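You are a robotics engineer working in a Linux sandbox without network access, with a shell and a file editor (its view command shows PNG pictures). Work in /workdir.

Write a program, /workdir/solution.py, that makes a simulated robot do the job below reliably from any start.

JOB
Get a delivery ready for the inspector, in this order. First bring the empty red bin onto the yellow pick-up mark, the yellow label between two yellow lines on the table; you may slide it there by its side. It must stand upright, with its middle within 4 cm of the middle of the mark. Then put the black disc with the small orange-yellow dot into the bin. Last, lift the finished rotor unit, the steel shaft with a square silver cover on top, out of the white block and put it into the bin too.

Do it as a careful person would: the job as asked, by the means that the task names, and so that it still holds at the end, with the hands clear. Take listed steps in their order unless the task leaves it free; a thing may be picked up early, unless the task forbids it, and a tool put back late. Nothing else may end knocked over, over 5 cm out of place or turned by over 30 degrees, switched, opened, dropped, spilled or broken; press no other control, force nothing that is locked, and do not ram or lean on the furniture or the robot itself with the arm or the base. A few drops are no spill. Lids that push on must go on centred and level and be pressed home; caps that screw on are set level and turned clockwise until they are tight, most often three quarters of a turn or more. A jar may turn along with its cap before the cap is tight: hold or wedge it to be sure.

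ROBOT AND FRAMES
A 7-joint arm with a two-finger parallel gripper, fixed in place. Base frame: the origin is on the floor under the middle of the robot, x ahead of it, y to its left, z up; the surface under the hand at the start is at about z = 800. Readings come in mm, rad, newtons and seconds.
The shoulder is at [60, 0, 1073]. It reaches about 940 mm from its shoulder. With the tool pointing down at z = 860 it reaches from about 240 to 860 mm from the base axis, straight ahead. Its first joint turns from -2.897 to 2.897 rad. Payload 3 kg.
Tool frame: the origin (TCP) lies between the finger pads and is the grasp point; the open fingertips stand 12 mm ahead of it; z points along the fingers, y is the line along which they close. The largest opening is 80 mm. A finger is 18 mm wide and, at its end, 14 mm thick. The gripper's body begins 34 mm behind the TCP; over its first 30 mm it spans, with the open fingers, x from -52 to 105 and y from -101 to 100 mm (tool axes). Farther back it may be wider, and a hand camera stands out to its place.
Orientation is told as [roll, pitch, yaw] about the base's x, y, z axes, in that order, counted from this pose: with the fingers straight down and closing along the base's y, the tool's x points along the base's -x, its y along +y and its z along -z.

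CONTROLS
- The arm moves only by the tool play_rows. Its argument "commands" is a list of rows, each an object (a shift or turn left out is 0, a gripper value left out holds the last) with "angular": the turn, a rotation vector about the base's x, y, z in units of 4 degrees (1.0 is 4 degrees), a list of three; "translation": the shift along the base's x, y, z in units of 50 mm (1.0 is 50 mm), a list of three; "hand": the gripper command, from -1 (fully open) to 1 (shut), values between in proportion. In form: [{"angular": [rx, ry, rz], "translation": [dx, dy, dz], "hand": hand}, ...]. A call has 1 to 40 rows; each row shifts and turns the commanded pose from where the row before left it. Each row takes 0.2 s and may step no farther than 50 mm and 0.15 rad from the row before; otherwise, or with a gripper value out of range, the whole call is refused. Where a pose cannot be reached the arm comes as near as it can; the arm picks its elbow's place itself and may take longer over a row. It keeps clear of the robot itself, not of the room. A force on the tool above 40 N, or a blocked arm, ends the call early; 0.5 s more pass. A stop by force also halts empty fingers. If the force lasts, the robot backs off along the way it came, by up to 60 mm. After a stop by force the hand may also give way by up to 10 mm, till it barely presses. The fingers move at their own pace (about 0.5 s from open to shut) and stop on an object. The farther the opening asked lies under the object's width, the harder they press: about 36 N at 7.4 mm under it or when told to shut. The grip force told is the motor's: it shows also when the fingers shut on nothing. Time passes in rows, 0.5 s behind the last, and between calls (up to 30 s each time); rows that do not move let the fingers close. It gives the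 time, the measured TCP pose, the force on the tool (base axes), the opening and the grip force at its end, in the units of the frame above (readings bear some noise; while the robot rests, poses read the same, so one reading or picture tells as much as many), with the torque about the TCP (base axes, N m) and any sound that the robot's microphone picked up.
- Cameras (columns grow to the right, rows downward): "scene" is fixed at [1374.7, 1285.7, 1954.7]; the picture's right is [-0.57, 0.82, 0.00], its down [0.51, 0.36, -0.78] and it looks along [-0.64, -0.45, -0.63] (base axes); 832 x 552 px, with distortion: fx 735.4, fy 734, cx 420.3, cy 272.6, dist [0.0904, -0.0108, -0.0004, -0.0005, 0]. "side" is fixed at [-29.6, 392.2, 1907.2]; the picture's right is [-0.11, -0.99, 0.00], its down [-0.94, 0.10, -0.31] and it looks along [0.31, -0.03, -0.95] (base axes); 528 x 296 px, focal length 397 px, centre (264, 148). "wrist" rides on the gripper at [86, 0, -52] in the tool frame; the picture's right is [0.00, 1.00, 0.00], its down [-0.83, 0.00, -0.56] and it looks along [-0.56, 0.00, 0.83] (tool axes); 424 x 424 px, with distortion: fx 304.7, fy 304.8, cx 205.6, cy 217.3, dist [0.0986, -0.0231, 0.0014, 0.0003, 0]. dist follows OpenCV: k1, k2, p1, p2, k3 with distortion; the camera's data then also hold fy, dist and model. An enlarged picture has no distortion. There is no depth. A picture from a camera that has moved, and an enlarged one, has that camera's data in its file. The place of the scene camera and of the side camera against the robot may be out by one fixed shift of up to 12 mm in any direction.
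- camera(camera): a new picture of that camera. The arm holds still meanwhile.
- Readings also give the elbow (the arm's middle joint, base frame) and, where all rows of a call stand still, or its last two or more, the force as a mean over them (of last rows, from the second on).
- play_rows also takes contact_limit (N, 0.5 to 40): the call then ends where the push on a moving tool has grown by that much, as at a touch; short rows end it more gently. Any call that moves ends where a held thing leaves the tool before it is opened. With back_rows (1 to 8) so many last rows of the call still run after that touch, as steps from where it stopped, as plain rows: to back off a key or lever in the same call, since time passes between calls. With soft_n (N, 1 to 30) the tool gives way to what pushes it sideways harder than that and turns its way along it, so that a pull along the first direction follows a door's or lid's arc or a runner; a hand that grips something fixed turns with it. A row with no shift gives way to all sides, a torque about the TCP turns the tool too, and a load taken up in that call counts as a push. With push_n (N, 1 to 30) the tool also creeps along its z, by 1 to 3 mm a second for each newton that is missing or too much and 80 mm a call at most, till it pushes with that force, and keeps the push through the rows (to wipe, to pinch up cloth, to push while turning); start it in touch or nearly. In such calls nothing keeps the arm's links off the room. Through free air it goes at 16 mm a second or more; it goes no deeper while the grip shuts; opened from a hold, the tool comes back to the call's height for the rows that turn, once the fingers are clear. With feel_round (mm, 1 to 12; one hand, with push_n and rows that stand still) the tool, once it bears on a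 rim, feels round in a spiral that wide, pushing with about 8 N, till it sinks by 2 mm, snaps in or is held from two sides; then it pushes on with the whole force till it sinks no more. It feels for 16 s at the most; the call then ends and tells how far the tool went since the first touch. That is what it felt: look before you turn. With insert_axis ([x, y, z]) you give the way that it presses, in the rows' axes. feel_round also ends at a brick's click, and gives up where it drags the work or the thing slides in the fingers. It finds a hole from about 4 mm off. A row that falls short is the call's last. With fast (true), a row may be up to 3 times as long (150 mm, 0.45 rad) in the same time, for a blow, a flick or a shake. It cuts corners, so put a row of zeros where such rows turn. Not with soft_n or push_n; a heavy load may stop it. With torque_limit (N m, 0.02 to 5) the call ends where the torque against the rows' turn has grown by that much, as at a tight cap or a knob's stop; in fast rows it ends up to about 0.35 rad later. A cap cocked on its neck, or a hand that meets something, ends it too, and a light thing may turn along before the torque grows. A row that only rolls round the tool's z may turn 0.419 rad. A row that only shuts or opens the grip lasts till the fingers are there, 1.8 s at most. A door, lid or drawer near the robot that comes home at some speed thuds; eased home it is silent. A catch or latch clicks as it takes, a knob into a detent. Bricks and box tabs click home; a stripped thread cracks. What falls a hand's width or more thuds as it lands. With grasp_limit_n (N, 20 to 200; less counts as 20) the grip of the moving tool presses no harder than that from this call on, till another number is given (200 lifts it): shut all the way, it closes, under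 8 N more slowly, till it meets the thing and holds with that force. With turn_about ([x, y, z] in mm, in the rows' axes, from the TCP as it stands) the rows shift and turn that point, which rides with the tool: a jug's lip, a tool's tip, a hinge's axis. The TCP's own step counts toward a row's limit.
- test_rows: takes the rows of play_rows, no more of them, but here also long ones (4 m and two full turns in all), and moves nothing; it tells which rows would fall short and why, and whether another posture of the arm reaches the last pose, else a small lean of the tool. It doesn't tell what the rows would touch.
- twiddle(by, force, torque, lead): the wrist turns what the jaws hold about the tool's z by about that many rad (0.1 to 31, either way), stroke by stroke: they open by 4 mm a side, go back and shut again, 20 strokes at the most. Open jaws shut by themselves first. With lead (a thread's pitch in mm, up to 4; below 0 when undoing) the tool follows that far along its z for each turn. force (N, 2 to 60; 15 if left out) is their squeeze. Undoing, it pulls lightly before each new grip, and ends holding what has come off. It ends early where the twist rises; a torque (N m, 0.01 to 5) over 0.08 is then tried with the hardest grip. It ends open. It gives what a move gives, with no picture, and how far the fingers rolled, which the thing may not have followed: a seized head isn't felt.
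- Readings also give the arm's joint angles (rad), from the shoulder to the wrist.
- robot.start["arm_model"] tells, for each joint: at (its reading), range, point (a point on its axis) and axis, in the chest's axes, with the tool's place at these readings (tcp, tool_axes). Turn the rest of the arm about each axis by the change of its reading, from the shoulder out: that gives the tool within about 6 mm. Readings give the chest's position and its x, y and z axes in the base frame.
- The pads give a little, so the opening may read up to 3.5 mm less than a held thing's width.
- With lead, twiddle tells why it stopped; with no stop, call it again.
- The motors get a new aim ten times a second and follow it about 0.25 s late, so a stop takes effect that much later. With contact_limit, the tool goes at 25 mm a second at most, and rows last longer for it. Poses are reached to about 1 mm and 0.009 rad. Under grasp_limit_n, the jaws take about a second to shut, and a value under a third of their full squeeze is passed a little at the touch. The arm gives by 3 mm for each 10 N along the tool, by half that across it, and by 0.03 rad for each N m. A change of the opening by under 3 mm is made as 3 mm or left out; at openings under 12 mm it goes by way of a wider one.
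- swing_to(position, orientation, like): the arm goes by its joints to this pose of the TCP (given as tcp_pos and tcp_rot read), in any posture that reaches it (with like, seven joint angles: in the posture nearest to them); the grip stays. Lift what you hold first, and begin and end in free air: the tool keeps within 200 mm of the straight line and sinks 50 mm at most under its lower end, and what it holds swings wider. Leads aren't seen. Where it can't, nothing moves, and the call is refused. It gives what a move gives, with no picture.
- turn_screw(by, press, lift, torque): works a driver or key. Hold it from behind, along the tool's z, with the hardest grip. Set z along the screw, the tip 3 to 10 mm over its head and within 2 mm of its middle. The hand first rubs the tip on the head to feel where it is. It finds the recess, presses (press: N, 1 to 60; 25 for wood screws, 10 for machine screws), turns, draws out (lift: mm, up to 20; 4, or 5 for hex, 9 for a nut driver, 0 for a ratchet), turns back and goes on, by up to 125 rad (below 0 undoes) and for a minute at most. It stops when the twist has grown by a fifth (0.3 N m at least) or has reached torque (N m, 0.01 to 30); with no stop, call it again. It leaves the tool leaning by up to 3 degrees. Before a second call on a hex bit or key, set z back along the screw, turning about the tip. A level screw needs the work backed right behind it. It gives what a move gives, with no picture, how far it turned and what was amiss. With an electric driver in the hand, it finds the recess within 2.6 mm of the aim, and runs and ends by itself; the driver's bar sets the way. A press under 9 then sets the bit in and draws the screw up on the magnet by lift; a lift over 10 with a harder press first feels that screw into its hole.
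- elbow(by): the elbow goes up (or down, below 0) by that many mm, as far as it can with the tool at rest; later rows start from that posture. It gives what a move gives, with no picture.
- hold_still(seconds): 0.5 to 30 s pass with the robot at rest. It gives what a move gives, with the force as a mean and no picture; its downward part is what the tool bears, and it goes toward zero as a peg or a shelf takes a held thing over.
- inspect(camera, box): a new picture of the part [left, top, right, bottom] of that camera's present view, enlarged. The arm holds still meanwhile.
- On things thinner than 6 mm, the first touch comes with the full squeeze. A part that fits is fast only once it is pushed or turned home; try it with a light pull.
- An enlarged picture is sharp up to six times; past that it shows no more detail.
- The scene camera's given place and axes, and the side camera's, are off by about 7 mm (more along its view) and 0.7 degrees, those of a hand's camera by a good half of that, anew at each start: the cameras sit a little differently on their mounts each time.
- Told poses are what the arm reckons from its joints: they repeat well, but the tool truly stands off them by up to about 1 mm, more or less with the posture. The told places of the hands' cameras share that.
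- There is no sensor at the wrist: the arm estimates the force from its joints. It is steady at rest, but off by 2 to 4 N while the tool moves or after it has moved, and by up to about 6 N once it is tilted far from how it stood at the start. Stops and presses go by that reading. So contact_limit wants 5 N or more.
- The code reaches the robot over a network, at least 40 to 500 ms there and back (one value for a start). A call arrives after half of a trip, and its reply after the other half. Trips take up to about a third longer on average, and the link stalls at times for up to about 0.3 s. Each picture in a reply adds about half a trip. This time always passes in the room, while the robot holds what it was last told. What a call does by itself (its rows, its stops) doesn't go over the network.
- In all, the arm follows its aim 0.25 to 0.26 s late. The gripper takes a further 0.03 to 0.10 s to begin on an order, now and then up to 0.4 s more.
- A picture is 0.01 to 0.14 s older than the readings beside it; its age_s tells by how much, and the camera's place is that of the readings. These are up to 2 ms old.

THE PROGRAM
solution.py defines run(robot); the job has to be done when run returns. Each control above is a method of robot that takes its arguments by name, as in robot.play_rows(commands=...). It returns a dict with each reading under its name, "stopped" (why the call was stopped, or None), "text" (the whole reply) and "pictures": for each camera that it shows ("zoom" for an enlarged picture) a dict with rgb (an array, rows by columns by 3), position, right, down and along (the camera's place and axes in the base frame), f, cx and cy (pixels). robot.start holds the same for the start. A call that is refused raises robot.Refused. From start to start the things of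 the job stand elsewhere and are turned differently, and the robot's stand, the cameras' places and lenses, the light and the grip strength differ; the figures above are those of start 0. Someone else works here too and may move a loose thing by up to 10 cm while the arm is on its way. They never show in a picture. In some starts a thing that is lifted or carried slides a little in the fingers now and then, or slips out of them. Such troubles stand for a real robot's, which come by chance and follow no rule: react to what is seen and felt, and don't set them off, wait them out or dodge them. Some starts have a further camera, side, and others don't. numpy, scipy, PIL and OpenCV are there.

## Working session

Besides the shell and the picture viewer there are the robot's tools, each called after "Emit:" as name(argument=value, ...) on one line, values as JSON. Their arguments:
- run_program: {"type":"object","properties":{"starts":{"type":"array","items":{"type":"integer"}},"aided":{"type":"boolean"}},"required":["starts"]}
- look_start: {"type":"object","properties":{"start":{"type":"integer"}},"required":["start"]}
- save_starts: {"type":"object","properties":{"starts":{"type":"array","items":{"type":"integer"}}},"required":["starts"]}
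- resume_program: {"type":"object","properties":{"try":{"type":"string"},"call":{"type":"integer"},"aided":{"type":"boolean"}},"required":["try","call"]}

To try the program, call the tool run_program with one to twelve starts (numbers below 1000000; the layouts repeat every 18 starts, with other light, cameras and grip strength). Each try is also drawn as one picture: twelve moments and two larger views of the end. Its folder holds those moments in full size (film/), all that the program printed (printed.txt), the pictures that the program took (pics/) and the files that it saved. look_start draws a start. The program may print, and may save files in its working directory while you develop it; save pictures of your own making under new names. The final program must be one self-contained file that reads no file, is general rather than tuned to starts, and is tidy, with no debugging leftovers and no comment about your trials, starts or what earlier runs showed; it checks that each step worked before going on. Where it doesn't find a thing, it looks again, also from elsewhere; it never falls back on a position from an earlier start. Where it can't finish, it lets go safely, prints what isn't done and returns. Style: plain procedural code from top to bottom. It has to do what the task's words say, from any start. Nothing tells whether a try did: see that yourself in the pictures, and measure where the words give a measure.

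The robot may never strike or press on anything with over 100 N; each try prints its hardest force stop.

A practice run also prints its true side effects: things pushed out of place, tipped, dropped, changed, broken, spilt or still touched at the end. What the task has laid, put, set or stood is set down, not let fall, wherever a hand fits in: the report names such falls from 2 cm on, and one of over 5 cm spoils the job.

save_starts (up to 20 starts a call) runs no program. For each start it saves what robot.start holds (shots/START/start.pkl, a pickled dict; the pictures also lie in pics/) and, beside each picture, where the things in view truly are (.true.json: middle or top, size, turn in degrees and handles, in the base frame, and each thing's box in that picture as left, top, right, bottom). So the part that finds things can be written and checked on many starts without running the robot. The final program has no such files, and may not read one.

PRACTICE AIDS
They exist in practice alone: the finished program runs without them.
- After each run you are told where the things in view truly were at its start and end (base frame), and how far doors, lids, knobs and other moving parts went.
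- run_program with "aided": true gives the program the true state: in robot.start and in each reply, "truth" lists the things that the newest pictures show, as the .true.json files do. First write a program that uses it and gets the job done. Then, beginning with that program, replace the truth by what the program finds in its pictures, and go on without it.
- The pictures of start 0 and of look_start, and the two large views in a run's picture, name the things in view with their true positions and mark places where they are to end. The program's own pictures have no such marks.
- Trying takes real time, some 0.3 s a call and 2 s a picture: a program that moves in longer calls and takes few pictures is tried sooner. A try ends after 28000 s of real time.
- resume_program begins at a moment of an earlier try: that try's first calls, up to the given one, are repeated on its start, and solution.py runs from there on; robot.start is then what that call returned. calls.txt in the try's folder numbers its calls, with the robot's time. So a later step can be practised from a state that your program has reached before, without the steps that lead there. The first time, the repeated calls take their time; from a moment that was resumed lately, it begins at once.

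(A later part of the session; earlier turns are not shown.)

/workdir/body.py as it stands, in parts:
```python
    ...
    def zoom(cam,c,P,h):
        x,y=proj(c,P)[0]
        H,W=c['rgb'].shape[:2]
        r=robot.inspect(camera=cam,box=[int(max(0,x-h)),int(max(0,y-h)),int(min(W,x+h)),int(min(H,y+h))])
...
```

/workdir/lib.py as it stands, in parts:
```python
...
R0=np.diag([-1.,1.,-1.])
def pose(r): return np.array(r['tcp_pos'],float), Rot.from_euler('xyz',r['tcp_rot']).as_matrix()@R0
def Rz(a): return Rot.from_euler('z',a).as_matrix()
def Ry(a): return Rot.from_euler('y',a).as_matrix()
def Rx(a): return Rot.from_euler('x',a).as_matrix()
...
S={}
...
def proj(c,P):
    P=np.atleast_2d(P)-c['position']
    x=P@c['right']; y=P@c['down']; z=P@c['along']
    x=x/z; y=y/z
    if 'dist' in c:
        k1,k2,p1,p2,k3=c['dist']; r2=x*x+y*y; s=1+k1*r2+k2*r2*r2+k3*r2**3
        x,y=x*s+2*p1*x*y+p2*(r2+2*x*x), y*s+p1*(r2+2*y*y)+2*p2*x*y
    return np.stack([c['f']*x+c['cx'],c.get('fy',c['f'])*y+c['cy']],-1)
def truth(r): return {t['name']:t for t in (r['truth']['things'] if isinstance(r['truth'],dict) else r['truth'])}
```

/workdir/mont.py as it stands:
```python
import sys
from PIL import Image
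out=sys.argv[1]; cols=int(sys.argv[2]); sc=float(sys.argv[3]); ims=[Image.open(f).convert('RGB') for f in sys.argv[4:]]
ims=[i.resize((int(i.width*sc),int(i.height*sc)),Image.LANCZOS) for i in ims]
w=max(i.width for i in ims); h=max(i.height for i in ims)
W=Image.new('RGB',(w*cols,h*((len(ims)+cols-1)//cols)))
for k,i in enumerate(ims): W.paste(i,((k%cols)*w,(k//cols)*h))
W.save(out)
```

Emit:
run_program(starts=[17], aided=true)

```text
start 17: the program ran to its end; ended at 29 s after 16 calls; force stops 0; side effects: none; picture: runs/003_start17/film.png
truly, at the start (base frame, mm): red bin middle [465.0, 515.0, 850.0], turned 138.0 degrees; yellow pick-up mark top [511.0, 638.0, 800.0], turned -45.0 degrees; test disc middle [233.0, 585.0, 806.0], turned 26.0 degrees; pressed rotor unit middle [154.0, 670.0, 886.0], turned -45.0 degrees; arbor press ram middle [608.0, 396.0, 1123.0], slid to 0.0 (shut 0.0, open 39.0); arbor press lever middle [644.0, 368.0, 1228.0], turned to -0.0 degrees (shut 0.0, open 90.0); back cover of the pressed unit middle [154.0, 670.0, 949.0], turned to 0.0 degrees (shut 0.0, open 360.0); bench scale middle [471.0, 259.0, 809.0], turned -45.0 degrees; bench scale tare button middle [449.0, 159.0, 819.0], slid to -0.0 (shut 0.0, open 2.0); white unit stand middle [154.0, 670.0, 834.0], turned -45.0 degrees
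truly, at the end (base frame, mm): red bin middle [465.0, 515.0, 850.0], turned 138.0 degrees; yellow pick-up mark top [511.0, 638.0, 800.0], turned -45.0 degrees; test disc middle [233.0, 585.0, 806.0], turned 26.0 degrees; pressed rotor unit middle [154.0, 670.0, 886.0], turned -45.0 degrees; arbor press ram middle [608.0, 396.0, 1123.0], slid to 0.0 (shut 0.0, open 39.0); arbor press lever middle [644.0, 368.0, 1228.0], turned to -0.0 degrees (shut 0.0, open 90.0); back cover of the pressed unit middle [154.0, 670.0, 949.0], turned to 0.0 degrees (shut 0.0, open 360.0); bench scale middle [471.0, 259.0, 809.0], turned -45.0 degrees; white unit stand middle [154.0, 670.0, 834.0], turned -45.0 degrees
truly, parts that move: arbor press ram slides from 0 (shut) to 39 (open) mm: 0 at the start, 0 to 0 on the way, 0 at the end; arbor press lever turns from 0 (shut) to 90 (open) degrees: -0 at the start, -0 to -0 on the way, -0 at the end; back cover of the pressed unit turns from 0 (shut) to 360 (open) degrees: 0 at the start, 0 to 0 on the way, 0 at the end; bench scale tare button slides from 0 (shut) to 2 (open) mm: -0 at the start, -0 to -0 on the way, -0 at the end; red emergency stop slides from 0 (shut) to 8 (open) mm: 0 at the start, 0 to 0 on the way, 0 at the end; press power switch turns from 0 (shut) to 90 (open) degrees: 90 at the start, 90 to 90 on the way, 90 at the end; counter reset button slides from 0 (shut) to 4 (open) mm: -0 at the start, -0 to -0 on the way, -0 at the end; press button slides from 0 (shut) to 4 (open) mm: -0 at the start, -0 to -0 on the way, -0 at the end
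['red bin', 'yellow pick-up mark', 'test disc', 'pressed rotor unit', 'arbor press ram', 'arbor press lever', 'back cover of the pressed unit', 'bench scale', 'bench scale tare button', 'white unit stand']
go [ 300  400 1120] -> [ 300.6  400.  1120.2] aerr 0.38 F [-0.2, -0.7, 0.5] gap 80.0 None pics []
go [ 250  450 1120] -> [ 275.9  424.2 1119.2] aerr 47.62 F [-0.2, 0.1, -0.6] gap 80.0 None pics []
clock: 4.5
tcp_pos: [275.9, 424.2, 1119.2]
tcp_rot: [-0.004, -0.002, -1.525]
wrist_force: [-0.2, 0.1, -0.6]
ft_torque: [0.0, -0.08, -0.08]
finger_gap: 80.0
finger_force: 0.0
joint angles: [-0.319, -0.784, 1.131, 2.166, 0.703, 1.426, 2.066]
elbow: [-104.8, 133.0, 1321.1]
out of reach, approached as far as the arm can: row 7 (row 7: the arm would meet the robot's body; short by 4.0 mm and 0.105 rad)
joints allow a turn about the tool's z of: [0.0, -6.109]
chest position: [0.1, 0.2, 1073.0]
chest axes: [[1.0, 0.0, 0.0], [0.0, 1.0, 0.0], [0.0, 0.0, 1.0]]
go [ 124.2  640.2 1108.8] -> [ 276.   424.1 1119.5] aerr 57.65 F [-0.5, 0.7, 0.5] gap 80.0 None pics []
[-0.319, -0.785, 1.131, 2.166, 0.702, 1.426, 2.075]
go [ 124.2  640.2 1018.8] -> [ 276.   424.1 1119.5] aerr 57.65 F [-0.6, 0.8, 0.5] gap 80.0 None pics []
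[-0.318, -0.784, 1.131, 2.166, 0.702, 1.426, 2.075]
go [ 250  450 1120] -> [ 250.5  449.8 1120.3] aerr 0.25 F [0.1, 1.0, -0.1] gap 80.0 None pics []
go [  12.6  528.6 1086. ] -> [  12.2  529.  1086.4] aerr 0.39 F [0.6, 0.0, -0.5] gap 80.0 None pics []
go [ 60.4 576.4 939. ] -> [ 60.5 576.9 939.1] aerr 0.22 F [-2.3, 1.0, -2.4] gap 80.0 None pics []
clock: 19.4
tcp_pos: [60.5, 576.9, 939.1]
tcp_rot: [0.004, -0.785, 0.78]
wrist_force: [-2.3, 1.0, -2.4]
ft_torque: [-0.03, -0.31, -0.28]
finger_gap: 80.0
finger_force: 0.1
joint angles: [2.208, 0.225, -0.597, 2.293, -1.353, 0.459, 2.073]
elbow: [15.9, 138.2, 1365.8]
joints allow a turn about the tool's z of: [0.0, -5.585]
chest position: [0.1, 0.1, 1073.0]
chest axes: [[1.0, 0.0, 0.0], [0.0, 1.0, 0.0], [0.0, 0.0, 1.0]]
go [  12.6  528.6 1136. ] -> [  13.2  529.  1134.9] aerr 0.07 F [-0.7, 0.9, -0.2] gap 80.0 None pics []
go [ 420.  520. 1120.] -> [ 419.6  519.4 1121.6] aerr 0.21 F [-1.8, -0.2, -0.8] gap 80.0 None pics []
```

```bash
cd /workdir; ls runs/003_start17/pics/*.png; python3 - <<'E'
from PIL import Image
import glob
f=sorted(glob.glob('runs/003_start17/pics/*zoom.png'))
a=Image.open(f[-2]).resize((848,848),Image.LANCZOS); b=Image.open(f[-1])
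W=Image.new('RGB',(848+832,848)); W.paste(a,(0,0)); W.paste(b,(848,0)); W.save('v/a.png')
E
```

```text
runs/003_start17/pics/000_scene.png
runs/003_start17/pics/000_side.png
runs/003_start17/pics/000_wrist.png
runs/003_start17/pics/005_wrist.png
runs/003_start17/pics/006_zoom.png
runs/003_start17/pics/008_wrist.png
runs/003_start17/pics/009_zoom.png
runs/003_start17/pics/015_wrist.png
runs/003_start17/pics/016_zoom.png
runs/003_start17/pics/020_zoom.png
```

View /workdir/v/a.png

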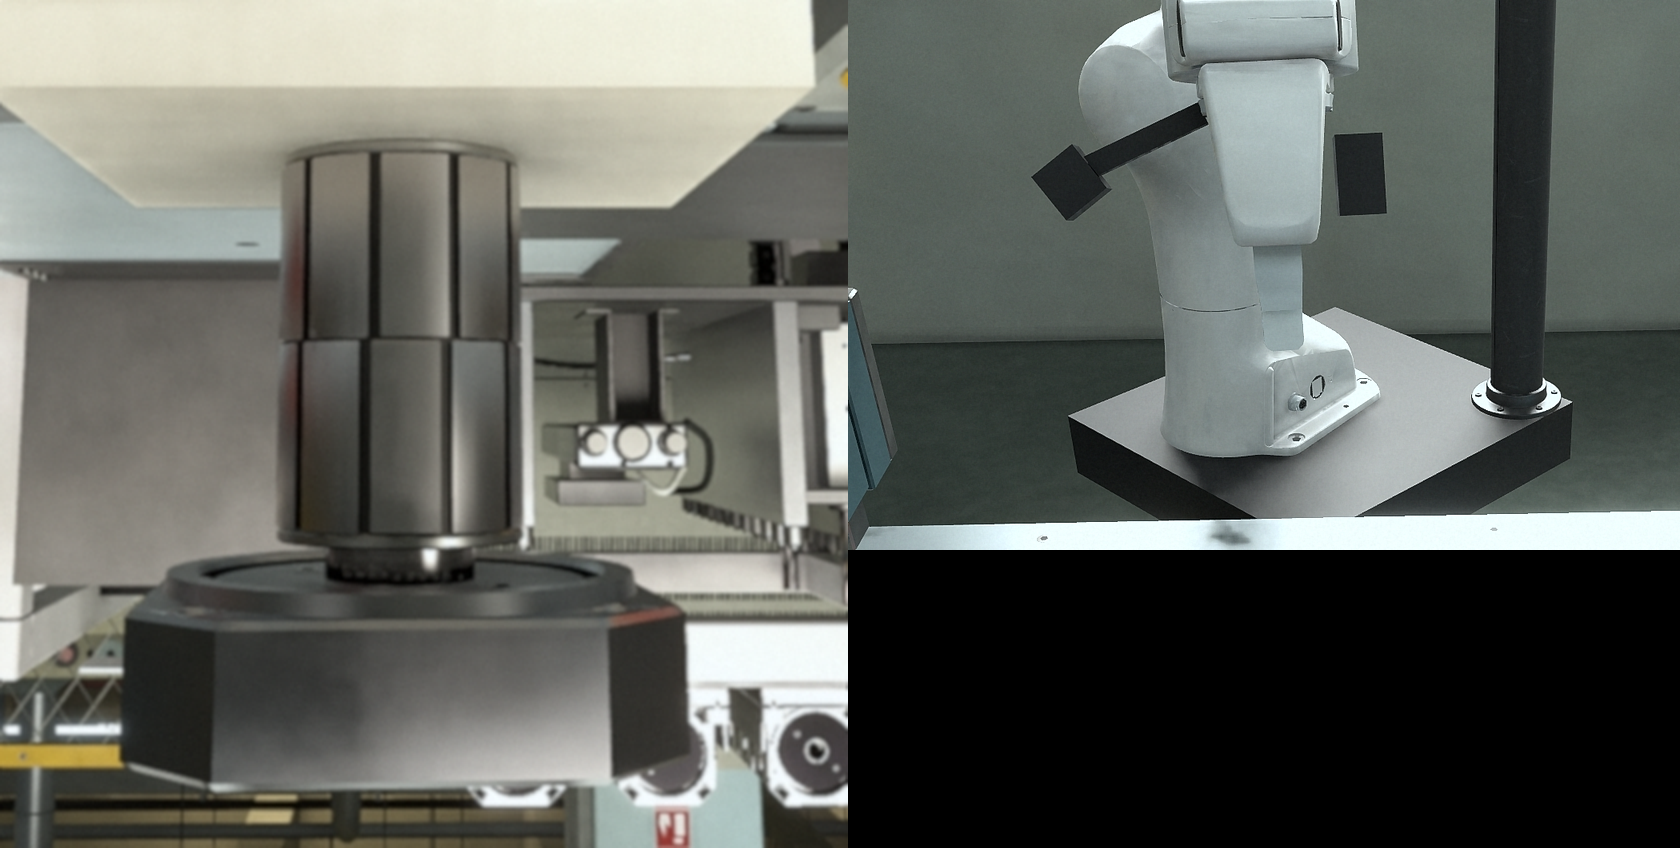

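```bash
cd /workdir; cat >> lib.py <<'E'
def ray(c,uv):
    uv=np.atleast_2d(np.array(uv,float))
    x=(uv[:,0]-c['cx'])/c['f']; y=(uv[:,1]-c['cy'])/c.get('fy',c['f'])
    if 'dist' in c:
        n=cv2.undistortPoints(np.stack([x,y],-1)[:,None],np.eye(3),np.array(c['dist'],float))[:,0]; x,y=n[:,0],n[:,1]
    return x[:,None]*np.array(c['right'])+y[:,None]*np.array(c['down'])+np.array(c['along'])
def on_plane(c,uv,P,n):
    d=ray(c,uv); t=((np.array(P)-c['position'])@n)/(d@n); return c['position']+d*t[:,None]
E
python3 - <<'E'
from lib import *
import json
np.set_printoptions(precision=1,suppress=True)
def cam(f): return {k:(np.array(v) if isinstance(v,list) else v) for k,v in json.load(open(f)).items()}
c=cam('runs/003_start17/pics/016_zoom.json'); print(c)
e=np.array([1,1,0])/2**.5; l=np.array([-1,1,0])/2**.5; u=np.array([154,670,0.])
def m(name,pts,off):
    P=on_plane(c,np.array(pts)/2,u-e*off,e); print(name,[( round(float((p-u)@l),1),round(float(p[2]),1)) for p in P])
m('core',[(281,340),(520,340),(400,150),(400,540)],0)
m('core front',[(400,138),(400,548)],19)
m('cover front flat',[(214,630),(610,628),(212,786),(612,781)],38)
m('cover sides',[(125,620),(686,616),(123,765),(690,760)],25)
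m('block front',[(0,87),(812,87)],55)
m('block back',[(135,207),(672,206)],-55)
c=cam('runs/003_start17/pics/020_zoom.json')
P0=np.array([419.6,519.4,1121.6]); v=c['position']-(np.array([420,520,1170.])); v/=np.linalg.norm(v)
x=np.cross(v,[0,0,1.]); x/=np.linalg.norm(x); y=v; z=np.cross(x,y)
if z[2]>0: y=-y; z=-z
def h(name,pts,off):
    P=on_plane(c,np.array(pts)-[848,0],P0+v*off,v); print(name,[(round(float((p-P0)@x),1),round(float((p-P0)@z),1)) for p in P])
h('tip',[(1265,348),(1303,348)],50)
h('body front',[(1238,243),(1318,243)],95)
h('body back',[(1203,70),(1326,66)],95)
h('cam',[(1031,177),(1070,221),(1110,190),(1072,144)],12)
h('stalk',[(1098,171),(1208,122),(1200,104)],5)
h('box',[(1339,215),(1386,213),(1382,133),(1335,135)],15)
E
```

```text
{'position': array([ -7.7, 507.5, 914.6]), 'right': array([-0.7,  0.7,  0. ]), 'down': array([0.1, 0.1, 1. ]), 'along': array([ 0.7,  0.7, -0.2]), 'f': 724.3, 'cx': 208.7, 'cy': 71.9, 'age_s': 0.027}
core [(-22.6, 901.9), (14.9, 902.0), (-3.9, 871.6), (-4.0, 932.4)]
core front [(-3.6, 873.4), (-3.7, 932.0)]
cover front flat [(-26.9, 940.4), (23.1, 940.3), (-26.7, 958.9), (22.9, 958.4)]
cover sides [(-40.8, 940.8), (35.0, 940.5), (-40.4, 959.2), (34.9, 958.8)]
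block front [(-52.5, 873.9), (47.7, 874.2)]
block back [(-57.3, 872.6), (49.1, 872.8)]
tip [(4.3, 9.4), (-13.0, 10.3)]
body front [(12.1, -38.2), (-21.4, -36.7)]
body back [(20.9, -106.8), (-29.2, -106.8)]
cam [(106.1, -70.8), (90.6, -50.5), (70.9, -63.7), (86.0, -84.6)]
stalk [(76.2, -72.6), (23.5, -92.5), (26.5, -100.6)]
box [(-34.8, -48.1), (-57.2, -48.1), (-57.1, -84.2), (-35.1, -84.1)]
```

```bash
cd /workdir
cat >> lib.py <<'E'
SH=np.array([60.,0.])
def az(p): return np.arctan2(p[1]-SH[1],p[0]-SH[0])
def wrap(a,lo=-np.pi): return (a-lo)%(2*np.pi)+lo
def split(R):
    """R = Tilt @ Rz(yaw) @ R0, Tilt about a level axis."""
    z=R[:,2]; ax=np.cross([0,0,-1.],z); s=np.linalg.norm(ax)
    rv=ax/s*np.arctan2(s,-z[2]) if s>1e-9 else np.zeros(3)
    M=Rot.from_rotvec(-rv).as_matrix()@R@R0
    return np.arctan2(M[1,0],M[0,0]),rv
def ori(yaw,lean=(0,0,0)): return Rot.from_rotvec(lean).as_matrix()@Rz(yaw)@R0
def lean(direction,angle): return np.array([np.sin(direction),-np.cos(direction),0])*angle
RELLO=0.79-np.pi
def path_rows(p0,Ra,p1,Rb,step=40,astep=0.13):
    y0,t0=split(Ra); y1,t1=split(Rb)
    y0=az(p0)+wrap(y0-az(p0),RELLO); y1=az(p1)+wrap(y1-az(p1),RELLO)
    n=max(1,int(np.ceil(max(np.linalg.norm(p1-p0)/step,(abs(y1-y0)+np.linalg.norm(t1-t0))/astep))))
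    return [(p0+(p1-p0)*s,ori(y0+(y1-y0)*s,t0+(t1-t0)*s)) for s in np.arange(1,n+1)/n]
def play(robot,poses,hand=None,**kw):
    p,R=pose(S['r']); rows=[]
    for q,Q in poses:
        row={'translation':((q-p)/50).tolist(),'angular':(Rot.from_matrix(Q@R.T).as_rotvec()/np.radians(4)).tolist()}
        if hand is not None: row['hand']=hand
        rows.append(row); p,R=q,Q
    for i in range(0,len(rows),40):
        r=robot.play_rows(commands=rows[i:i+40],**kw); S['r']=r
        if r['stopped']: break
    q,Q=pose(r)
    print('t',r['clock'],'go',np.round(p,1),'err',(q-p).round(1),'aerr',np.degrees(np.linalg.norm(Rot.from_matrix(Q@R.T).as_rotvec())).round(2),'F',r['wrist_force'],'T',r['ft_torque'],'gap',r['finger_gap'],r['finger_force'],r['stopped'],[l for l in r['text'].split('\n') if not l.startswith(('clock','tcp','wrist_f','ft_t','finger','joint','elbow','chest'))])
    return r
def go(robot,p,R,hand=None,step=40,astep=0.13,**kw):
    p0,Ra=pose(S['r'])
    return play(robot,path_rows(p0,Ra,np.array(p,float),R,step,astep),hand,**kw)
def grip(robot,hand,**kw):
    r=robot.play_rows(commands=[{'hand':hand}],**kw); S['r']=r
    print('t',r['clock'],'grip',hand,r['tcp_pos'],'F',r['wrist_force'],'gap',r['finger_gap'],r['finger_force'],r['stopped'])
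    return r
def gap(w): return 1-w/40
def unit(a): return np.array([np.cos(a),np.sin(a),0.])
def zoom(robot,cam,c,P,h):
    x,y=proj(c,P)[0]; H,W=c['rgb'].shape[:2]
    return robot.inspect(camera=cam,box=[int(max(0,x-h)),int(max(0,y-h)),int(min(W,x+h)),int(min(H,y+h))])
E
cat > body.py <<'E'
def show(r,names=('red bin','test disc','pressed rotor unit','back cover of the pressed unit')):
    T=truth(r)
    for n in names:
        if n in T: print('    TRUE',n,{k:v for k,v in T[n].items() if k in('centre','yaw','tilt','foot_top_z','now')})
def run(robot):
    S['r']=robot.start
    T=truth(robot.start); Z=np.array([0,0,1.])
    c=robot.start['pictures']['scene']
    b=np.array(T['red bin']['centre']); by=np.radians(T['red bin']['yaw'])+np.pi/2
    m=np.array(T['yellow pick-up mark']['top']); out=np.radians(T['yellow pick-up mark']['yaw'])+np.pi/2
    by=out+wrap(2*(by-out))/2
    g=b-unit(by)*116; g[2]=880
    R=ori(by+np.pi/2)
    go(robot,[g[0],g[1],1050],R,hand=gap(40))
    go(robot,g+Z*40,R); go(robot,g,R,contact_limit=10)
    grip(robot,1); 
    go(robot,g+Z*30,R,step=10)
    S['r']=r=robot.hold_still(seconds=1); print(r['wrist_force'],r['ft_torque'])
    show(zoom(robot,'scene',c,b,100))
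    h=m-unit(out)*(116+10); h[2]=910
    R=ori(out+np.pi/2)
    go(robot,h,R,step=25)
    show(zoom(robot,'scene',c,m,100))
    h[2]=880
    go(robot,h,R,contact_limit=10)
    grip(robot,gap(40))
    go(robot,h+Z*120,R)
    r=zoom(robot,'scene',c,m,100); show(r)
    b=np.array(truth(r)['red bin']['centre']); by=np.radians(truth(r)['red bin']['yaw'])+np.pi/2; by=out+wrap(2*(by-out))/2
    d=np.array(T['test disc']['centre']); R=ori(out)
    go(robot,[d[0],d[1],1020],R,hand=-1)
    go(robot,[d[0],d[1],850],R)
    go(robot,[d[0],d[1],813.5],R,contact_limit=10)
    grip(robot,1)
    go(robot,[d[0],d[1],950],R)
    S['r']=r=robot.hold_still(seconds=1); print(r['wrist_force'],r['ft_torque'])
    robot.camera(camera='wrist')
    # camera on the left
    yaw=by-np.pi/2
    p=b+unit(by+np.pi/2)*27+unit(by)*4; R=ori(yaw,lean(by,np.radians(5)))
    p[2]=950
    go(robot,p,R)
    p[2]=885; go(robot,p,R)
    p[2]=818; go(robot,p,R,contact_limit=8)
    show(zoom(robot,'scene',c,m+Z*80,100))
    grip(robot,gap(72))
    p[2]=1000; go(robot,p,R)
    show(zoom(robot,'scene',c,m,100))
E
cat lib.py body.py > solution.py
```

```text
(no output)
```

Emit:
run_program(starts=[0], aided=true)

```text
start 0: the program ran to its end; ended at 52 s after 27 calls; force stops 0; side effects: test disc was let fall 3 cm into its place; picture: runs/004_start0/film.png
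truly, at the start (base frame, mm): red bin middle [327.0, 630.0, 850.0], turned -42.0 degrees; yellow pick-up mark top [546.0, 603.0, 800.0], turned -45.0 degrees; test disc middle [211.0, 284.0, 806.0], turned 129.0 degrees; pressed rotor unit middle [110.0, 635.0, 886.0], turned -45.0 degrees; arbor press ram middle [643.0, 361.0, 1123.0], slid to 0.0 (shut 0.0, open 39.0); arbor press lever middle [680.0, 333.0, 1228.0], turned to -0.0 degrees (shut 0.0, open 90.0); bench scale middle [427.0, 224.0, 809.0], turned -45.0 degrees; back cover of the pressed unit middle [110.0, 635.0, 949.0], turned to 0.0 degrees (shut 0.0, open 360.0); bench scale tare button middle [405.0, 124.0, 819.0], slid to -0.0 (shut 0.0, open 2.0)
truly, at the end (base frame, mm): red bin middle [532.0, 589.0, 850.0], turned -44.0 degrees; yellow pick-up mark top [546.0, 603.0, 800.0], turned -45.0 degrees; test disc middle [211.0, 283.0, 806.0], turned 131.0 degrees; pressed rotor unit middle [110.0, 635.0, 886.0], turned -45.0 degrees; arbor press ram middle [643.0, 361.0, 1123.0], slid to 0.0 (shut 0.0, open 39.0); arbor press lever middle [680.0, 333.0, 1228.0], turned to -0.0 degrees (shut 0.0, open 90.0); back cover of the pressed unit middle [110.0, 635.0, 949.0], turned to 0.0 degrees (shut 0.0, open 360.0); red emergency stop middle [155.0, 785.0, 858.0], slid to 0.0 (shut 0.0, open 8.0); white unit stand middle [110.0, 635.0, 834.0], turned -45.0 degrees; bench scale middle [427.0, 224.0, 809.0], turned -45.0 degrees
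truly, parts that move: arbor press ram slides from 0 (shut) to 39 (open) mm: 0 at the start, 0 to 0 on the way, 0 at the end; arbor press lever turns from 0 (shut) to 90 (open) degrees: -0 at the start, -0 to -0 on the way, -0 at the end; back cover of the pressed unit turns from 0 (shut) to 360 (open) degrees: 0 at the start, 0 to 0 on the way, 0 at the end; bench scale tare button slides from 0 (shut) to 2 (open) mm: -0 at the start, -0 to -0 on the way, -0 at the end; red emergency stop slides from 0 (shut) to 8 (open) mm: 0 at the start, 0 to 0 on the way, 0 at the end; press power switch turns from 0 (shut) to 90 (open) degrees: 90 at the start, 90 to 90 on the way, 90 at the end; counter reset button slides from 0 (shut) to 4 (open) mm: -0 at the start, -0 to -0 on the way, -0 at the end; press button slides from 0 (shut) to 4 (open) mm: -0 at the start, -0 to -0 on the way, -0 at the end
900.0]}
    TRUE test disc {'centre': [211.0, 284.0, 806.0], 'yaw': 129.0, 'tilt': 0, 'foot_top_z': [800.0, 811.0]}
    TRUE pressed rotor unit {'centre': [110.0, 635.0, 886.0], 'yaw': -45.0, 'tilt': 0, 'foot_top_z': [806.0, 966.0]}
    TRUE back cover of the pressed unit {'centre': [110.0, 635.0, 949.0], 'now': 0.0}
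t 27.5 go [ 211.  284. 1020.] err [-0.2 -0.3 -0.5] aerr 0.25 F [-0.1, 0.8, 0.5] T [-0.11, 0.07, 0.19] gap 79.9 0.0 None []
t 29.5 go [211. 284. 850.] err [-0.7  0.5  0.5] aerr 0.42 F [-0.3, 0.9, 0.4] T [-0.08, 0.07, 0.17] gap 79.9 0.0 None []
t 31.9 go [211.  284.  813.5] err [ 0.9  0.3 -0.4] aerr 0.51 F [-0.3, 0.4, 0.8] T [-0.12, 0.07, 0.08] gap 79.9 0.0 None []
t 33.8 grip 1 [211.7, 284.4, 813.2] F [0.3, 0.7, 0.7] gap 59.1 35.6 None
t 35.7 go [211. 284. 950.] err [ -0.4  -0.8 -22.6] aerr 0.27 F [-0.7, -0.1, -1.1] T [0.04, 0.01, -0.03] gap 0.0 25.7 stopped in row 4: the held thing left the tool; the commanded pose is now the measured one ['stopped in row 4: the held thing left the tool; the commanded pose is now the measured one']
[-0.5, 0.0, -1.3] [0.0, 0.02, -0.01]
t 42.0 go [521.7 616.9 950. ] err [-1.   1.  -0.2] aerr 0.28 F [-0.6, -0.6, -0.4] T [0.09, -0.03, 0.0] gap 0.0 26.2 None []
t 43.4 go [521.7 616.9 885. ] err [ 1.3 -0.6 -0.2] aerr 0.29 F [1.1, 0.4, -0.3] T [-0.12, 0.19, 0.07] gap 0.0 25.5 None []
t 47.0 go [521.7 616.9 818. ] err [-0.2 -0.2 -0.2] aerr 0.3 F [0.1, 0.4, 0.4] T [-0.07, 0.13, 0.23] gap 0.0 25.6 None []
    TRUE red bin {'centre': [538.0, 595.0, 850.0], 'yaw': -45.0, 'tilt': 0, 'foot_top_z': [800.0, 900.0]}
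    TRUE test disc {'centre': [211.0, 283.0, 806.0], 'yaw': 131.0, 'tilt': 0, 'foot_top_z': [800.0, 811.0]}
    TRUE pressed rotor unit {'centre': [110.0, 635.0, 886.0], 'yaw': -45.0, 'tilt': 0, 'foot_top_z': [806.0, 966.0]}
    TRUE back cover of the pressed unit {'centre': [110.0, 635.0, 949.0], 'now': 0.0}
t 49.3 grip -0.8 [521.8, 616.6, 819.0] F [0.9, 0.6, 1.7] gap 71.9 0.0 None
t 51.2 go [ 521.7  616.9 1000. ] err [-0.9 -0.  -1.8] aerr 0.42 F [0.7, -0.1, 0.2] T [0.0, 0.08, -0.03] gap 71.9 0.0 None []
    TRUE red bin {'centre': [532.0, 589.0, 850.0], 'yaw': -44.0, 'tilt': 0, 'foot_top_z': [800.0, 900.0]}
    TRUE test disc {'centre': [211.0, 283.0, 806.0], 'yaw': 131.0, 'tilt': 0, 'foot_top_z': [800.0, 811.0]}
    TRUE pressed rotor unit {'centre': [110.0, 635.0, 886.0], 'yaw': -45.0, 'tilt': 0, 'foot_top_z': [806.0, 966.0]}
    TRUE back cover of the pressed unit {'centre': [110.0, 635.0, 949.0], 'now': 0.0}
```

```bash
cd /workdir; head -22 runs/004_start0/printed.txt | cut -c1-220; cat runs/004_start0/calls.txt | tr '\n' ';'
```

```text
t 4.6 go [ 249.4  543.8 1050. ] err [ 0.2  0.6 -0.1] aerr 0.23 F [-0.2, 0.7, 0.1] T [-0.06, 0.02, 0.0] gap 39.9 0.1 None []
t 6.3 go [249.4 543.8 920. ] err [-0.4 -0.1 -0.3] aerr 0.15 F [-0.3, 0.8, 0.3] T [0.04, -0.09, 0.19] gap 39.9 0.1 None []
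t 8.9 go [249.4 543.8 880. ] err [ 0.1 -0.2  0.1] aerr 0.46 F [-0.7, 0.5, 0.8] T [-0.06, -0.05, 0.27] gap 39.9 0.0 None []
t 10.2 grip 1 [249.5, 543.5, 880.4] F [-0.6, 0.0, 1.0] gap 4.0 36.0 None
t 11.8 go [249.4 543.8 910. ] err [ 0.3 -0.6 -0.8] aerr 0.3 F [-0.4, 0.6, -4.1] T [-0.39, 0.27, -0.1] gap 4.0 35.3 None []
[-0.1, 0.7, -3.7] [-0.35, 0.25, -0.1]
    TRUE red bin {'centre': [326.0, 629.0, 878.0], 'yaw': -42.0, 'tilt': 1, 'foot_top_z': [826.0, 930.0]}
    TRUE test disc {'centre': [211.0, 284.0, 806.0], 'yaw': 129.0, 'tilt': 0, 'foot_top_z': [800.0, 811.0]}
    TRUE pressed rotor unit {'centre': [110.0, 635.0, 886.0], 'yaw': -45.0, 'tilt': 0, 'foot_top_z': [806.0, 966.0]}
    TRUE back cover of the pressed unit {'centre': [110.0, 635.0, 949.0], 'now': 0.0}
t 17.2 go [456.9 513.9 910. ] err [ 0.1  0.2 -0.1] aerr 0.44 F [-0.1, 0.6, -3.2] T [-0.45, 0.2, 0.14] gap 4.0 35.7 None []
    TRUE red bin {'centre': [538.0, 596.0, 880.0], 'yaw': -44.0, 'tilt': 1, 'foot_top_z': [829.0, 931.0]}
    TRUE test disc {'centre': [211.0, 284.0, 806.0], 'yaw': 129.0, 'tilt': 0, 'foot_top_z': [800.0, 811.0]}
    TRUE pressed rotor unit {'centre': [110.0, 635.0, 886.0], 'yaw': -45.0, 'tilt': 0, 'foot_top_z': [806.0, 966.0]}
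    TRUE back cover of the pressed unit {'centre': [110.0, 635.0, 949.0], 'now': 0.0}
t 20.3 go [456.9 513.9 880. ] err [-0.2 -0.3  1.2] aerr 0.17 F [-0.6, 0.5, -3.1] T [-0.28, 0.38, 0.24] gap 4.0 36.4 None []
t 21.7 grip 0.0 [456.9, 513.8, 880.5] F [-0.7, 0.5, -0.5] gap 39.9 0.1 None
t 23.3 go [ 456.9  513.9 1000. ] err [-0.1  0.1  0.4] aerr 0.17 F [0.0, 0.3, -0.3] T [-0.07, -0.15, -0.08] gap 39.9 0.1 None []
    TRUE red bin {'centre': [538.0, 595.0, 850.0], 'yaw': -45.0, 'tilt': 0, 'foot_top_z': [800.0, 900.0]}
    TRUE test disc {'centre': [211.0, 284.0, 806.0], 'yaw': 129.0, 'tilt': 0, 'foot_top_z': [800.0, 811.0]}
    TRUE pressed rotor unit {'centre': [110.0, 635.0, 886.0], 'yaw': -45.0, 'tilt': 0, 'foot_top_z': [806.0, 966.0]}
    TRUE back cover of the pressed unit {'centre': [110.0, 635.0, 949.0], 'now': 0.0}
1 4.6 s play_rows;2 6.3 s play_rows;3 8.9 s play_rows;4 10.2 s play_rows;5 11.8 s play_rows;6 13.8 s hold_still;7 14.2 s inspect;8 17.2 s play_rows;9 17.7 s inspect;10 20.3 s play_rows;11 21.7 s play_rows;12 23.3 s play_rows;13 23.7 s inspect;14 27.5 s play_rows;15 29.5 s play_rows;16 31.9 s play_rows;17 33.8 s play_rows;18 35.7 s play_rows;19 37.8 s hold_still;20 38.2 s camera;21 42.0 s play_rows;22 43.4 s play_rows;23 47.0 s play_rows;24 47.5 s inspect;25 49.3 s play_rows;26 51.2 s play_rows;27 51.7 s inspect;
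```

View /workdir/runs/004_start0/film.png

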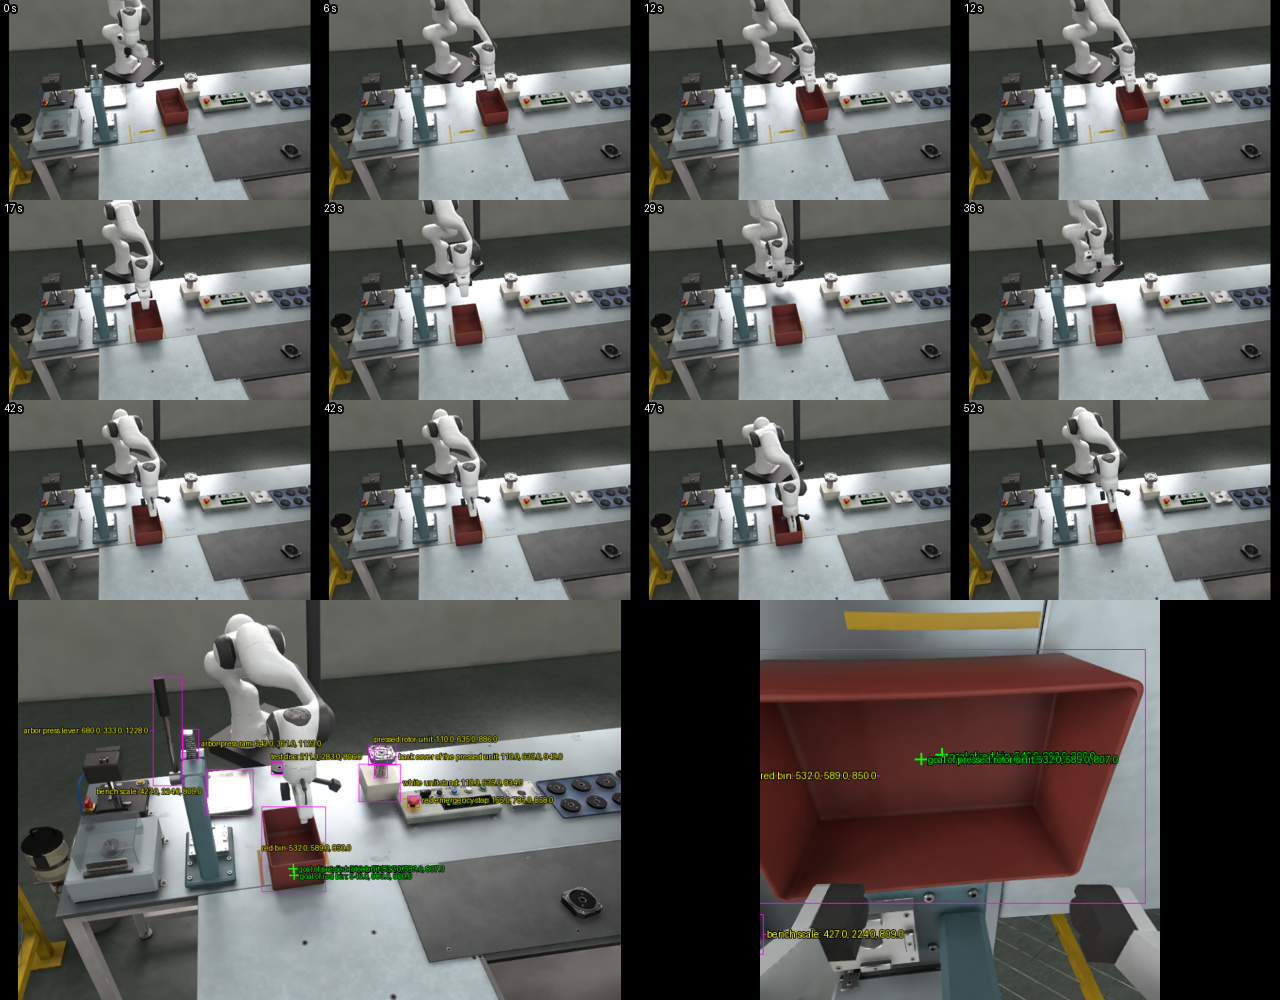

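```bash
cd /workdir; cat >> lib.py <<'E'
def show(r,names=('red bin','test disc','pressed rotor unit','back cover of the pressed unit')):
    T=truth(r)
    for n in names:
        if n in T: print('    TRUE',n,{k:v for k,v in T[n].items() if k in('centre','yaw','tilt','foot_top_z','now')})
Z=np.array([0,0,1.])
E
cat > body.py <<'E'
def run(robot):
    S['r']=robot.start
    T=truth(robot.start)
    c=robot.start['pictures']['scene']
    out=np.radians(T['yellow pick-up mark']['yaw'])+np.pi/2
    d=np.array(T['test disc']['centre']); R=ori(out)
    go(robot,[d[0],d[1],1020],R,hand=-1)
    for st in (8,40,40):
        go(robot,[d[0],d[1],850],R)
        go(robot,[d[0],d[1],813.5],R,contact_limit=10)
        grip(robot,1)
        r=go(robot,[d[0],d[1],900],R,step=st)
        r=robot.camera(camera='wrist'); show(r,['test disc'])
        if S['r']['finger_gap']>30:
            go(robot,[d[0],d[1],830],R)
            go(robot,[d[0],d[1],813.5],R,contact_limit=10)
        grip(robot,-1)
        go(robot,[d[0],d[1],900],R)
        r=robot.camera(camera='wrist'); show(r,['test disc']); d=np.array(truth(r)['test disc']['centre'])
E
cat lib.py body.py > solution.py
```

```text
(no output)
```

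Emit:
run_program(starts=[0,9], aided=true)

```text
start 0: the program ran to its end; ended at 50 s after 31 calls; force stops 0; side effects: none; picture: runs/005_start0/film.png
truly, at the start (base frame, mm): red bin middle [327.0, 630.0, 850.0], turned -42.0 degrees; yellow pick-up mark top [546.0, 603.0, 800.0], turned -45.0 degrees; test disc middle [211.0, 284.0, 806.0], turned 129.0 degrees; pressed rotor unit middle [110.0, 635.0, 886.0], turned -45.0 degrees; arbor press ram middle [643.0, 361.0, 1123.0], slid to 0.0 (shut 0.0, open 39.0); arbor press lever middle [680.0, 333.0, 1228.0], turned to -0.0 degrees (shut 0.0, open 90.0); bench scale middle [427.0, 224.0, 809.0], turned -45.0 degrees; back cover of the pressed unit middle [110.0, 635.0, 949.0], turned to 0.0 degrees (shut 0.0, open 360.0); bench scale tare button middle [405.0, 124.0, 819.0], slid to -0.0 (shut 0.0, open 2.0)
truly, at the end (base frame, mm): red bin middle [327.0, 630.0, 850.0], turned -42.0 degrees; yellow pick-up mark top [546.0, 603.0, 800.0], turned -45.0 degrees; test disc middle [210.0, 285.0, 806.0], turned 130.0 degrees; pressed rotor unit middle [110.0, 635.0, 886.0], turned -45.0 degrees; bench scale middle [427.0, 224.0, 809.0], turned -45.0 degrees; back cover of the pressed unit middle [110.0, 635.0, 949.0], turned to 0.0 degrees (shut 0.0, open 360.0); white unit stand middle [110.0, 635.0, 834.0], turned -45.0 degrees
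truly, parts that move: arbor press ram slides from 0 (shut) to 39 (open) mm: 0 at the start, 0 to 0 on the way, 0 at the end; arbor press lever turns from 0 (shut) to 90 (open) degrees: -0 at the start, -0 to -0 on the way, -0 at the end; back cover of the pressed unit turns from 0 (shut) to 360 (open) degrees: 0 at the start, 0 to 0 on the way, 0 at the end; bench scale tare button slides from 0 (shut) to 2 (open) mm: -0 at the start, -0 to -0 on the way, -0 at the end
 F [-0.2, 0.1, -0.4] gap 59.1 36.3 None
t 26.6 go [212. 284. 900.] err [ 0.2 -0.1  0. ] aerr 0.16 F [0.0, 0.3, -3.5] T [-0.22, 0.13, -0.13] gap 59.1 36.0 None []
    TRUE test disc {'centre': [212.0, 283.0, 893.0], 'yaw': 130.0, 'tilt': 0, 'foot_top_z': [887.0, 899.0]}
t 28.7 go [212. 284. 830.] err [ 0.7 -0.5  0.8] aerr 0.18 F [0.5, 0.2, -2.9] T [-0.15, 0.05, 0.15] gap 59.1 35.7 None []
t 30.7 go [212.  284.  813.5] err [-0.7  0.8  0.2] aerr 0.42 F [0.0, 0.2, -2.0] T [-0.11, 0.07, -0.12] gap 59.1 36.4 stopped in row 1: the force on the tool changed by as much as was asked; the commanded pose now lies on the row's line, as far along as the tool got ["stopped in row 1: the force on the tool changed by as much as was asked; the commanded pose now lies on the row's line, as far along as the tool got"]
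t 32.0 grip -1 [211.4, 284.8, 813.9] F [-0.1, 0.0, -0.1] gap 79.9 0.0 None
t 33.6 go [212. 284. 900.] err [ 0.1 -0.7 -0.8] aerr 0.29 F [0.6, 0.6, -0.6] T [-0.02, 0.09, -0.04] gap 79.9 0.0 None []
    TRUE test disc {'centre': [211.0, 285.0, 806.0], 'yaw': 130.0, 'tilt': 0, 'foot_top_z': [800.0, 811.0]}
t 35.7 go [211. 285. 850.] err [-0.3  0.3  0.4] aerr 0.33 F [-0.3, 0.1, -0.1] T [-0.05, 0.06, 0.12] gap 79.9 0.0 None []
t 38.2 go [211.  285.  813.5] err [ 0.  -0.1 -0.5] aerr 0.44 F [0.2, 1.0, 0.1] T [-0.13, -0.01, 0.15] gap 79.9 0.1 None []
t 40.1 grip 1 [211.2, 284.8, 813.0] F [1.0, 1.0, 0.1] gap 58.7 35.9 None
t 41.8 go [211. 285. 900.] err [0.  0.2 0.3] aerr 0.31 F [0.3, 0.2, -3.2] T [0.03, 0.17, 0.0] gap 58.7 35.8 None []
    TRUE test disc {'centre': [210.0, 285.0, 893.0], 'yaw': 130.0, 'tilt': 1, 'foot_top_z': [887.0, 899.0]}
t 43.9 go [211. 285. 830.] err [-0.3 -0.3  0.8] aerr 0.26 F [-0.8, -0.3, -2.4] T [-0.04, 0.05, 0.18] gap 58.7 35.5 None []
t 45.9 go [211.  285.  813.5] err [ 0.3  0.  -0.6] aerr 0.33 F [-2.5, -2.2, 6.0] T [0.03, 0.23, 0.25] gap 58.7 35.1 stopped in row 1: the force on the tool changed by as much as was asked; the commanded pose now lies on the row's line, as far along as the tool got ["stopped in row 1: the force on the tool changed by as much as was asked; the commanded pose now lies on the row's line, as far along as the tool got"]
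t 47.3 grip -1 [211.4, 285.1, 812.9] F [-0.6, -0.2, 0.5] gap 79.9 0.0 None
t 48.9 go [211. 285. 900.] err [-0.1  0.3  0.6] aerr 0.27 F [0.0, -1.0, -0.5] T [0.09, 0.08, -0.22] gap 79.9 0.0 None []
    TRUE test disc {'centre': [210.0, 285.0, 806.0], 'yaw': 130.0, 'tilt': 0, 'foot_top_z': [800.0, 811.0]}

start 9: the program ran to its end; ended at 37 s after 29 calls; force stops 1, the hardest at 40 N; side effects: none; picture: runs/005_start9/film.png
truly, at the start (base frame, mm): red bin middle [371.0, 412.0, 850.0], turned -136.0 degrees; yellow pick-up mark top [616.0, 603.0, 800.0], turned -45.0 degrees; test disc middle [240.0, 332.0, 806.0], turned 146.0 degrees; pressed rotor unit middle [201.0, 576.0, 886.0], turned -45.0 degrees; back cover of the pressed unit middle [201.0, 576.0, 949.0], turned to 0.0 degrees (shut 0.0, open 360.0); white unit stand middle [201.0, 576.0, 834.0], turned -45.0 degrees
truly, at the end (base frame, mm): red bin middle [371.0, 412.0, 850.0], turned -136.0 degrees; yellow pick-up mark top [616.0, 603.0, 800.0], turned -45.0 degrees; test disc middle [260.0, 324.0, 806.0], turned 136.0 degrees; pressed rotor unit middle [201.0, 576.0, 886.0], turned -45.0 degrees; back cover of the pressed unit middle [201.0, 576.0, 949.0], turned to 0.0 degrees (shut 0.0, open 360.0); white unit stand middle [201.0, 576.0, 834.0], turned -45.0 degrees; bench scale middle [518.0, 165.0, 809.0], turned -45.0 degrees
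truly, parts that move: back cover of the pressed unit turns from 0 (shut) to 360 (open) degrees: 0 at the start, 0 to 0 on the way, 0 at the end; bench scale tare button slides from 0 (shut) to 2 (open) mm: -0 at the start, -0 to -0 on the way, -0 at the end
 [-0.4, -1.1, -3.3] T [0.02, 0.0, 0.13] gap 58.3 33.9 None ['stops so far: 1, the hardest at 40 N']
    TRUE test disc {'centre': [261.0, 324.0, 889.0], 'yaw': 135.0, 'tilt': 1, 'foot_top_z': [883.0, 895.0]}
t 20.9 go [260. 324. 830.] err [-0.1  0.3  0.5] aerr 0.54 F [0.7, -1.1, -1.8] T [0.07, 0.07, 0.05] gap 58.3 33.4 None ['stops so far: 1, the hardest at 40 N']
t 22.6 go [260.  324.  813.5] err [0.4 1.1 3.6] aerr 0.38 F [-0.1, -0.6, -2.3] T [0.06, 0.08, 0.02] gap 58.3 33.7 stopped in row 1: the force on the tool changed by as much as was asked; the commanded pose now lies on the row's line, as far along as the tool got ['stops so far: 1, the hardest at 40 N', "stopped in row 1: the force on the tool changed by as much as was asked; the commanded pose now lies on the row's line, as far along as the tool got"]
t 23.7 grip -1 [260.4, 325.1, 817.3] F [-0.1, -0.7, -0.3] gap 80.0 0.1 None
t 25.0 go [260. 324. 900.] err [-0.6 -1.2 -0.1] aerr 0.18 F [-0.6, 0.0, 0.1] T [-0.03, -0.13, -0.11] gap 80.0 0.0 None ['stops so far: 1, the hardest at 40 N']
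    TRUE test disc {'centre': [260.0, 325.0, 806.0], 'yaw': 136.0, 'tilt': 0, 'foot_top_z': [800.0, 811.0]}
t 26.5 go [260. 325. 850.] err [ 0.   0.1 -0.2] aerr 0.48 F [0.0, 0.3, 0.0] T [-0.08, -0.05, 0.08] gap 80.0 0.0 None ['stops so far: 1, the hardest at 40 N']
t 28.7 go [260.  325.  813.5] err [ 0.5  0.1 -0.1] aerr 0.33 F [-1.8, -1.1, -0.6] T [0.17, -0.26, 0.12] gap 80.0 0.0 None ['stops so far: 1, the hardest at 40 N']
t 30.3 grip 1 [260.4, 325.0, 813.4] F [-1.6, -0.7, -0.7] gap 58.6 35.1 None
t 31.6 go [260. 325. 900.] err [ 0.7 -0.3  0.1] aerr 0.25 F [0.9, -1.1, -3.0] T [0.14, 0.05, -0.01] gap 58.6 35.0 None ['stops so far: 1, the hardest at 40 N']
    TRUE test disc {'centre': [260.0, 324.0, 892.0], 'yaw': 135.0, 'tilt': 0, 'foot_top_z': [886.0, 898.0]}
t 33.1 go [260. 325. 830.] err [-0.9  0.9  0.2] aerr 0.35 F [-0.8, -0.1, -2.3] T [0.03, -0.13, 0.04] gap 58.6 35.1 None ['stops so far: 1, the hardest at 40 N']
t 34.5 go [260.  325.  813.5] err [ 0.4 -0.4 -0.3] aerr 0.41 F [-1.4, -1.2, -2.6] T [0.07, -0.22, 0.18] gap 58.6 35.3 None ['stops so far: 1, the hardest at 40 N']
t 35.6 grip -1 [260.4, 324.6, 813.3] F [-1.2, -1.2, -0.9] gap 79.5 0.1 None
t 37.0 go [260. 325. 900.] err [ 0.2 -0.1  0.4] aerr 0.15 F [-0.4, -0.4, 0.4] T [0.01, -0.09, 0.03] gap 79.5 0.1 None ['stops so far: 1, the hardest at 40 N']
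    TRUE test disc {'centre': [260.0, 324.0, 806.0], 'yaw': 136.0, 'tilt': 0, 'foot_top_z': [800.0, 811.0]}
```

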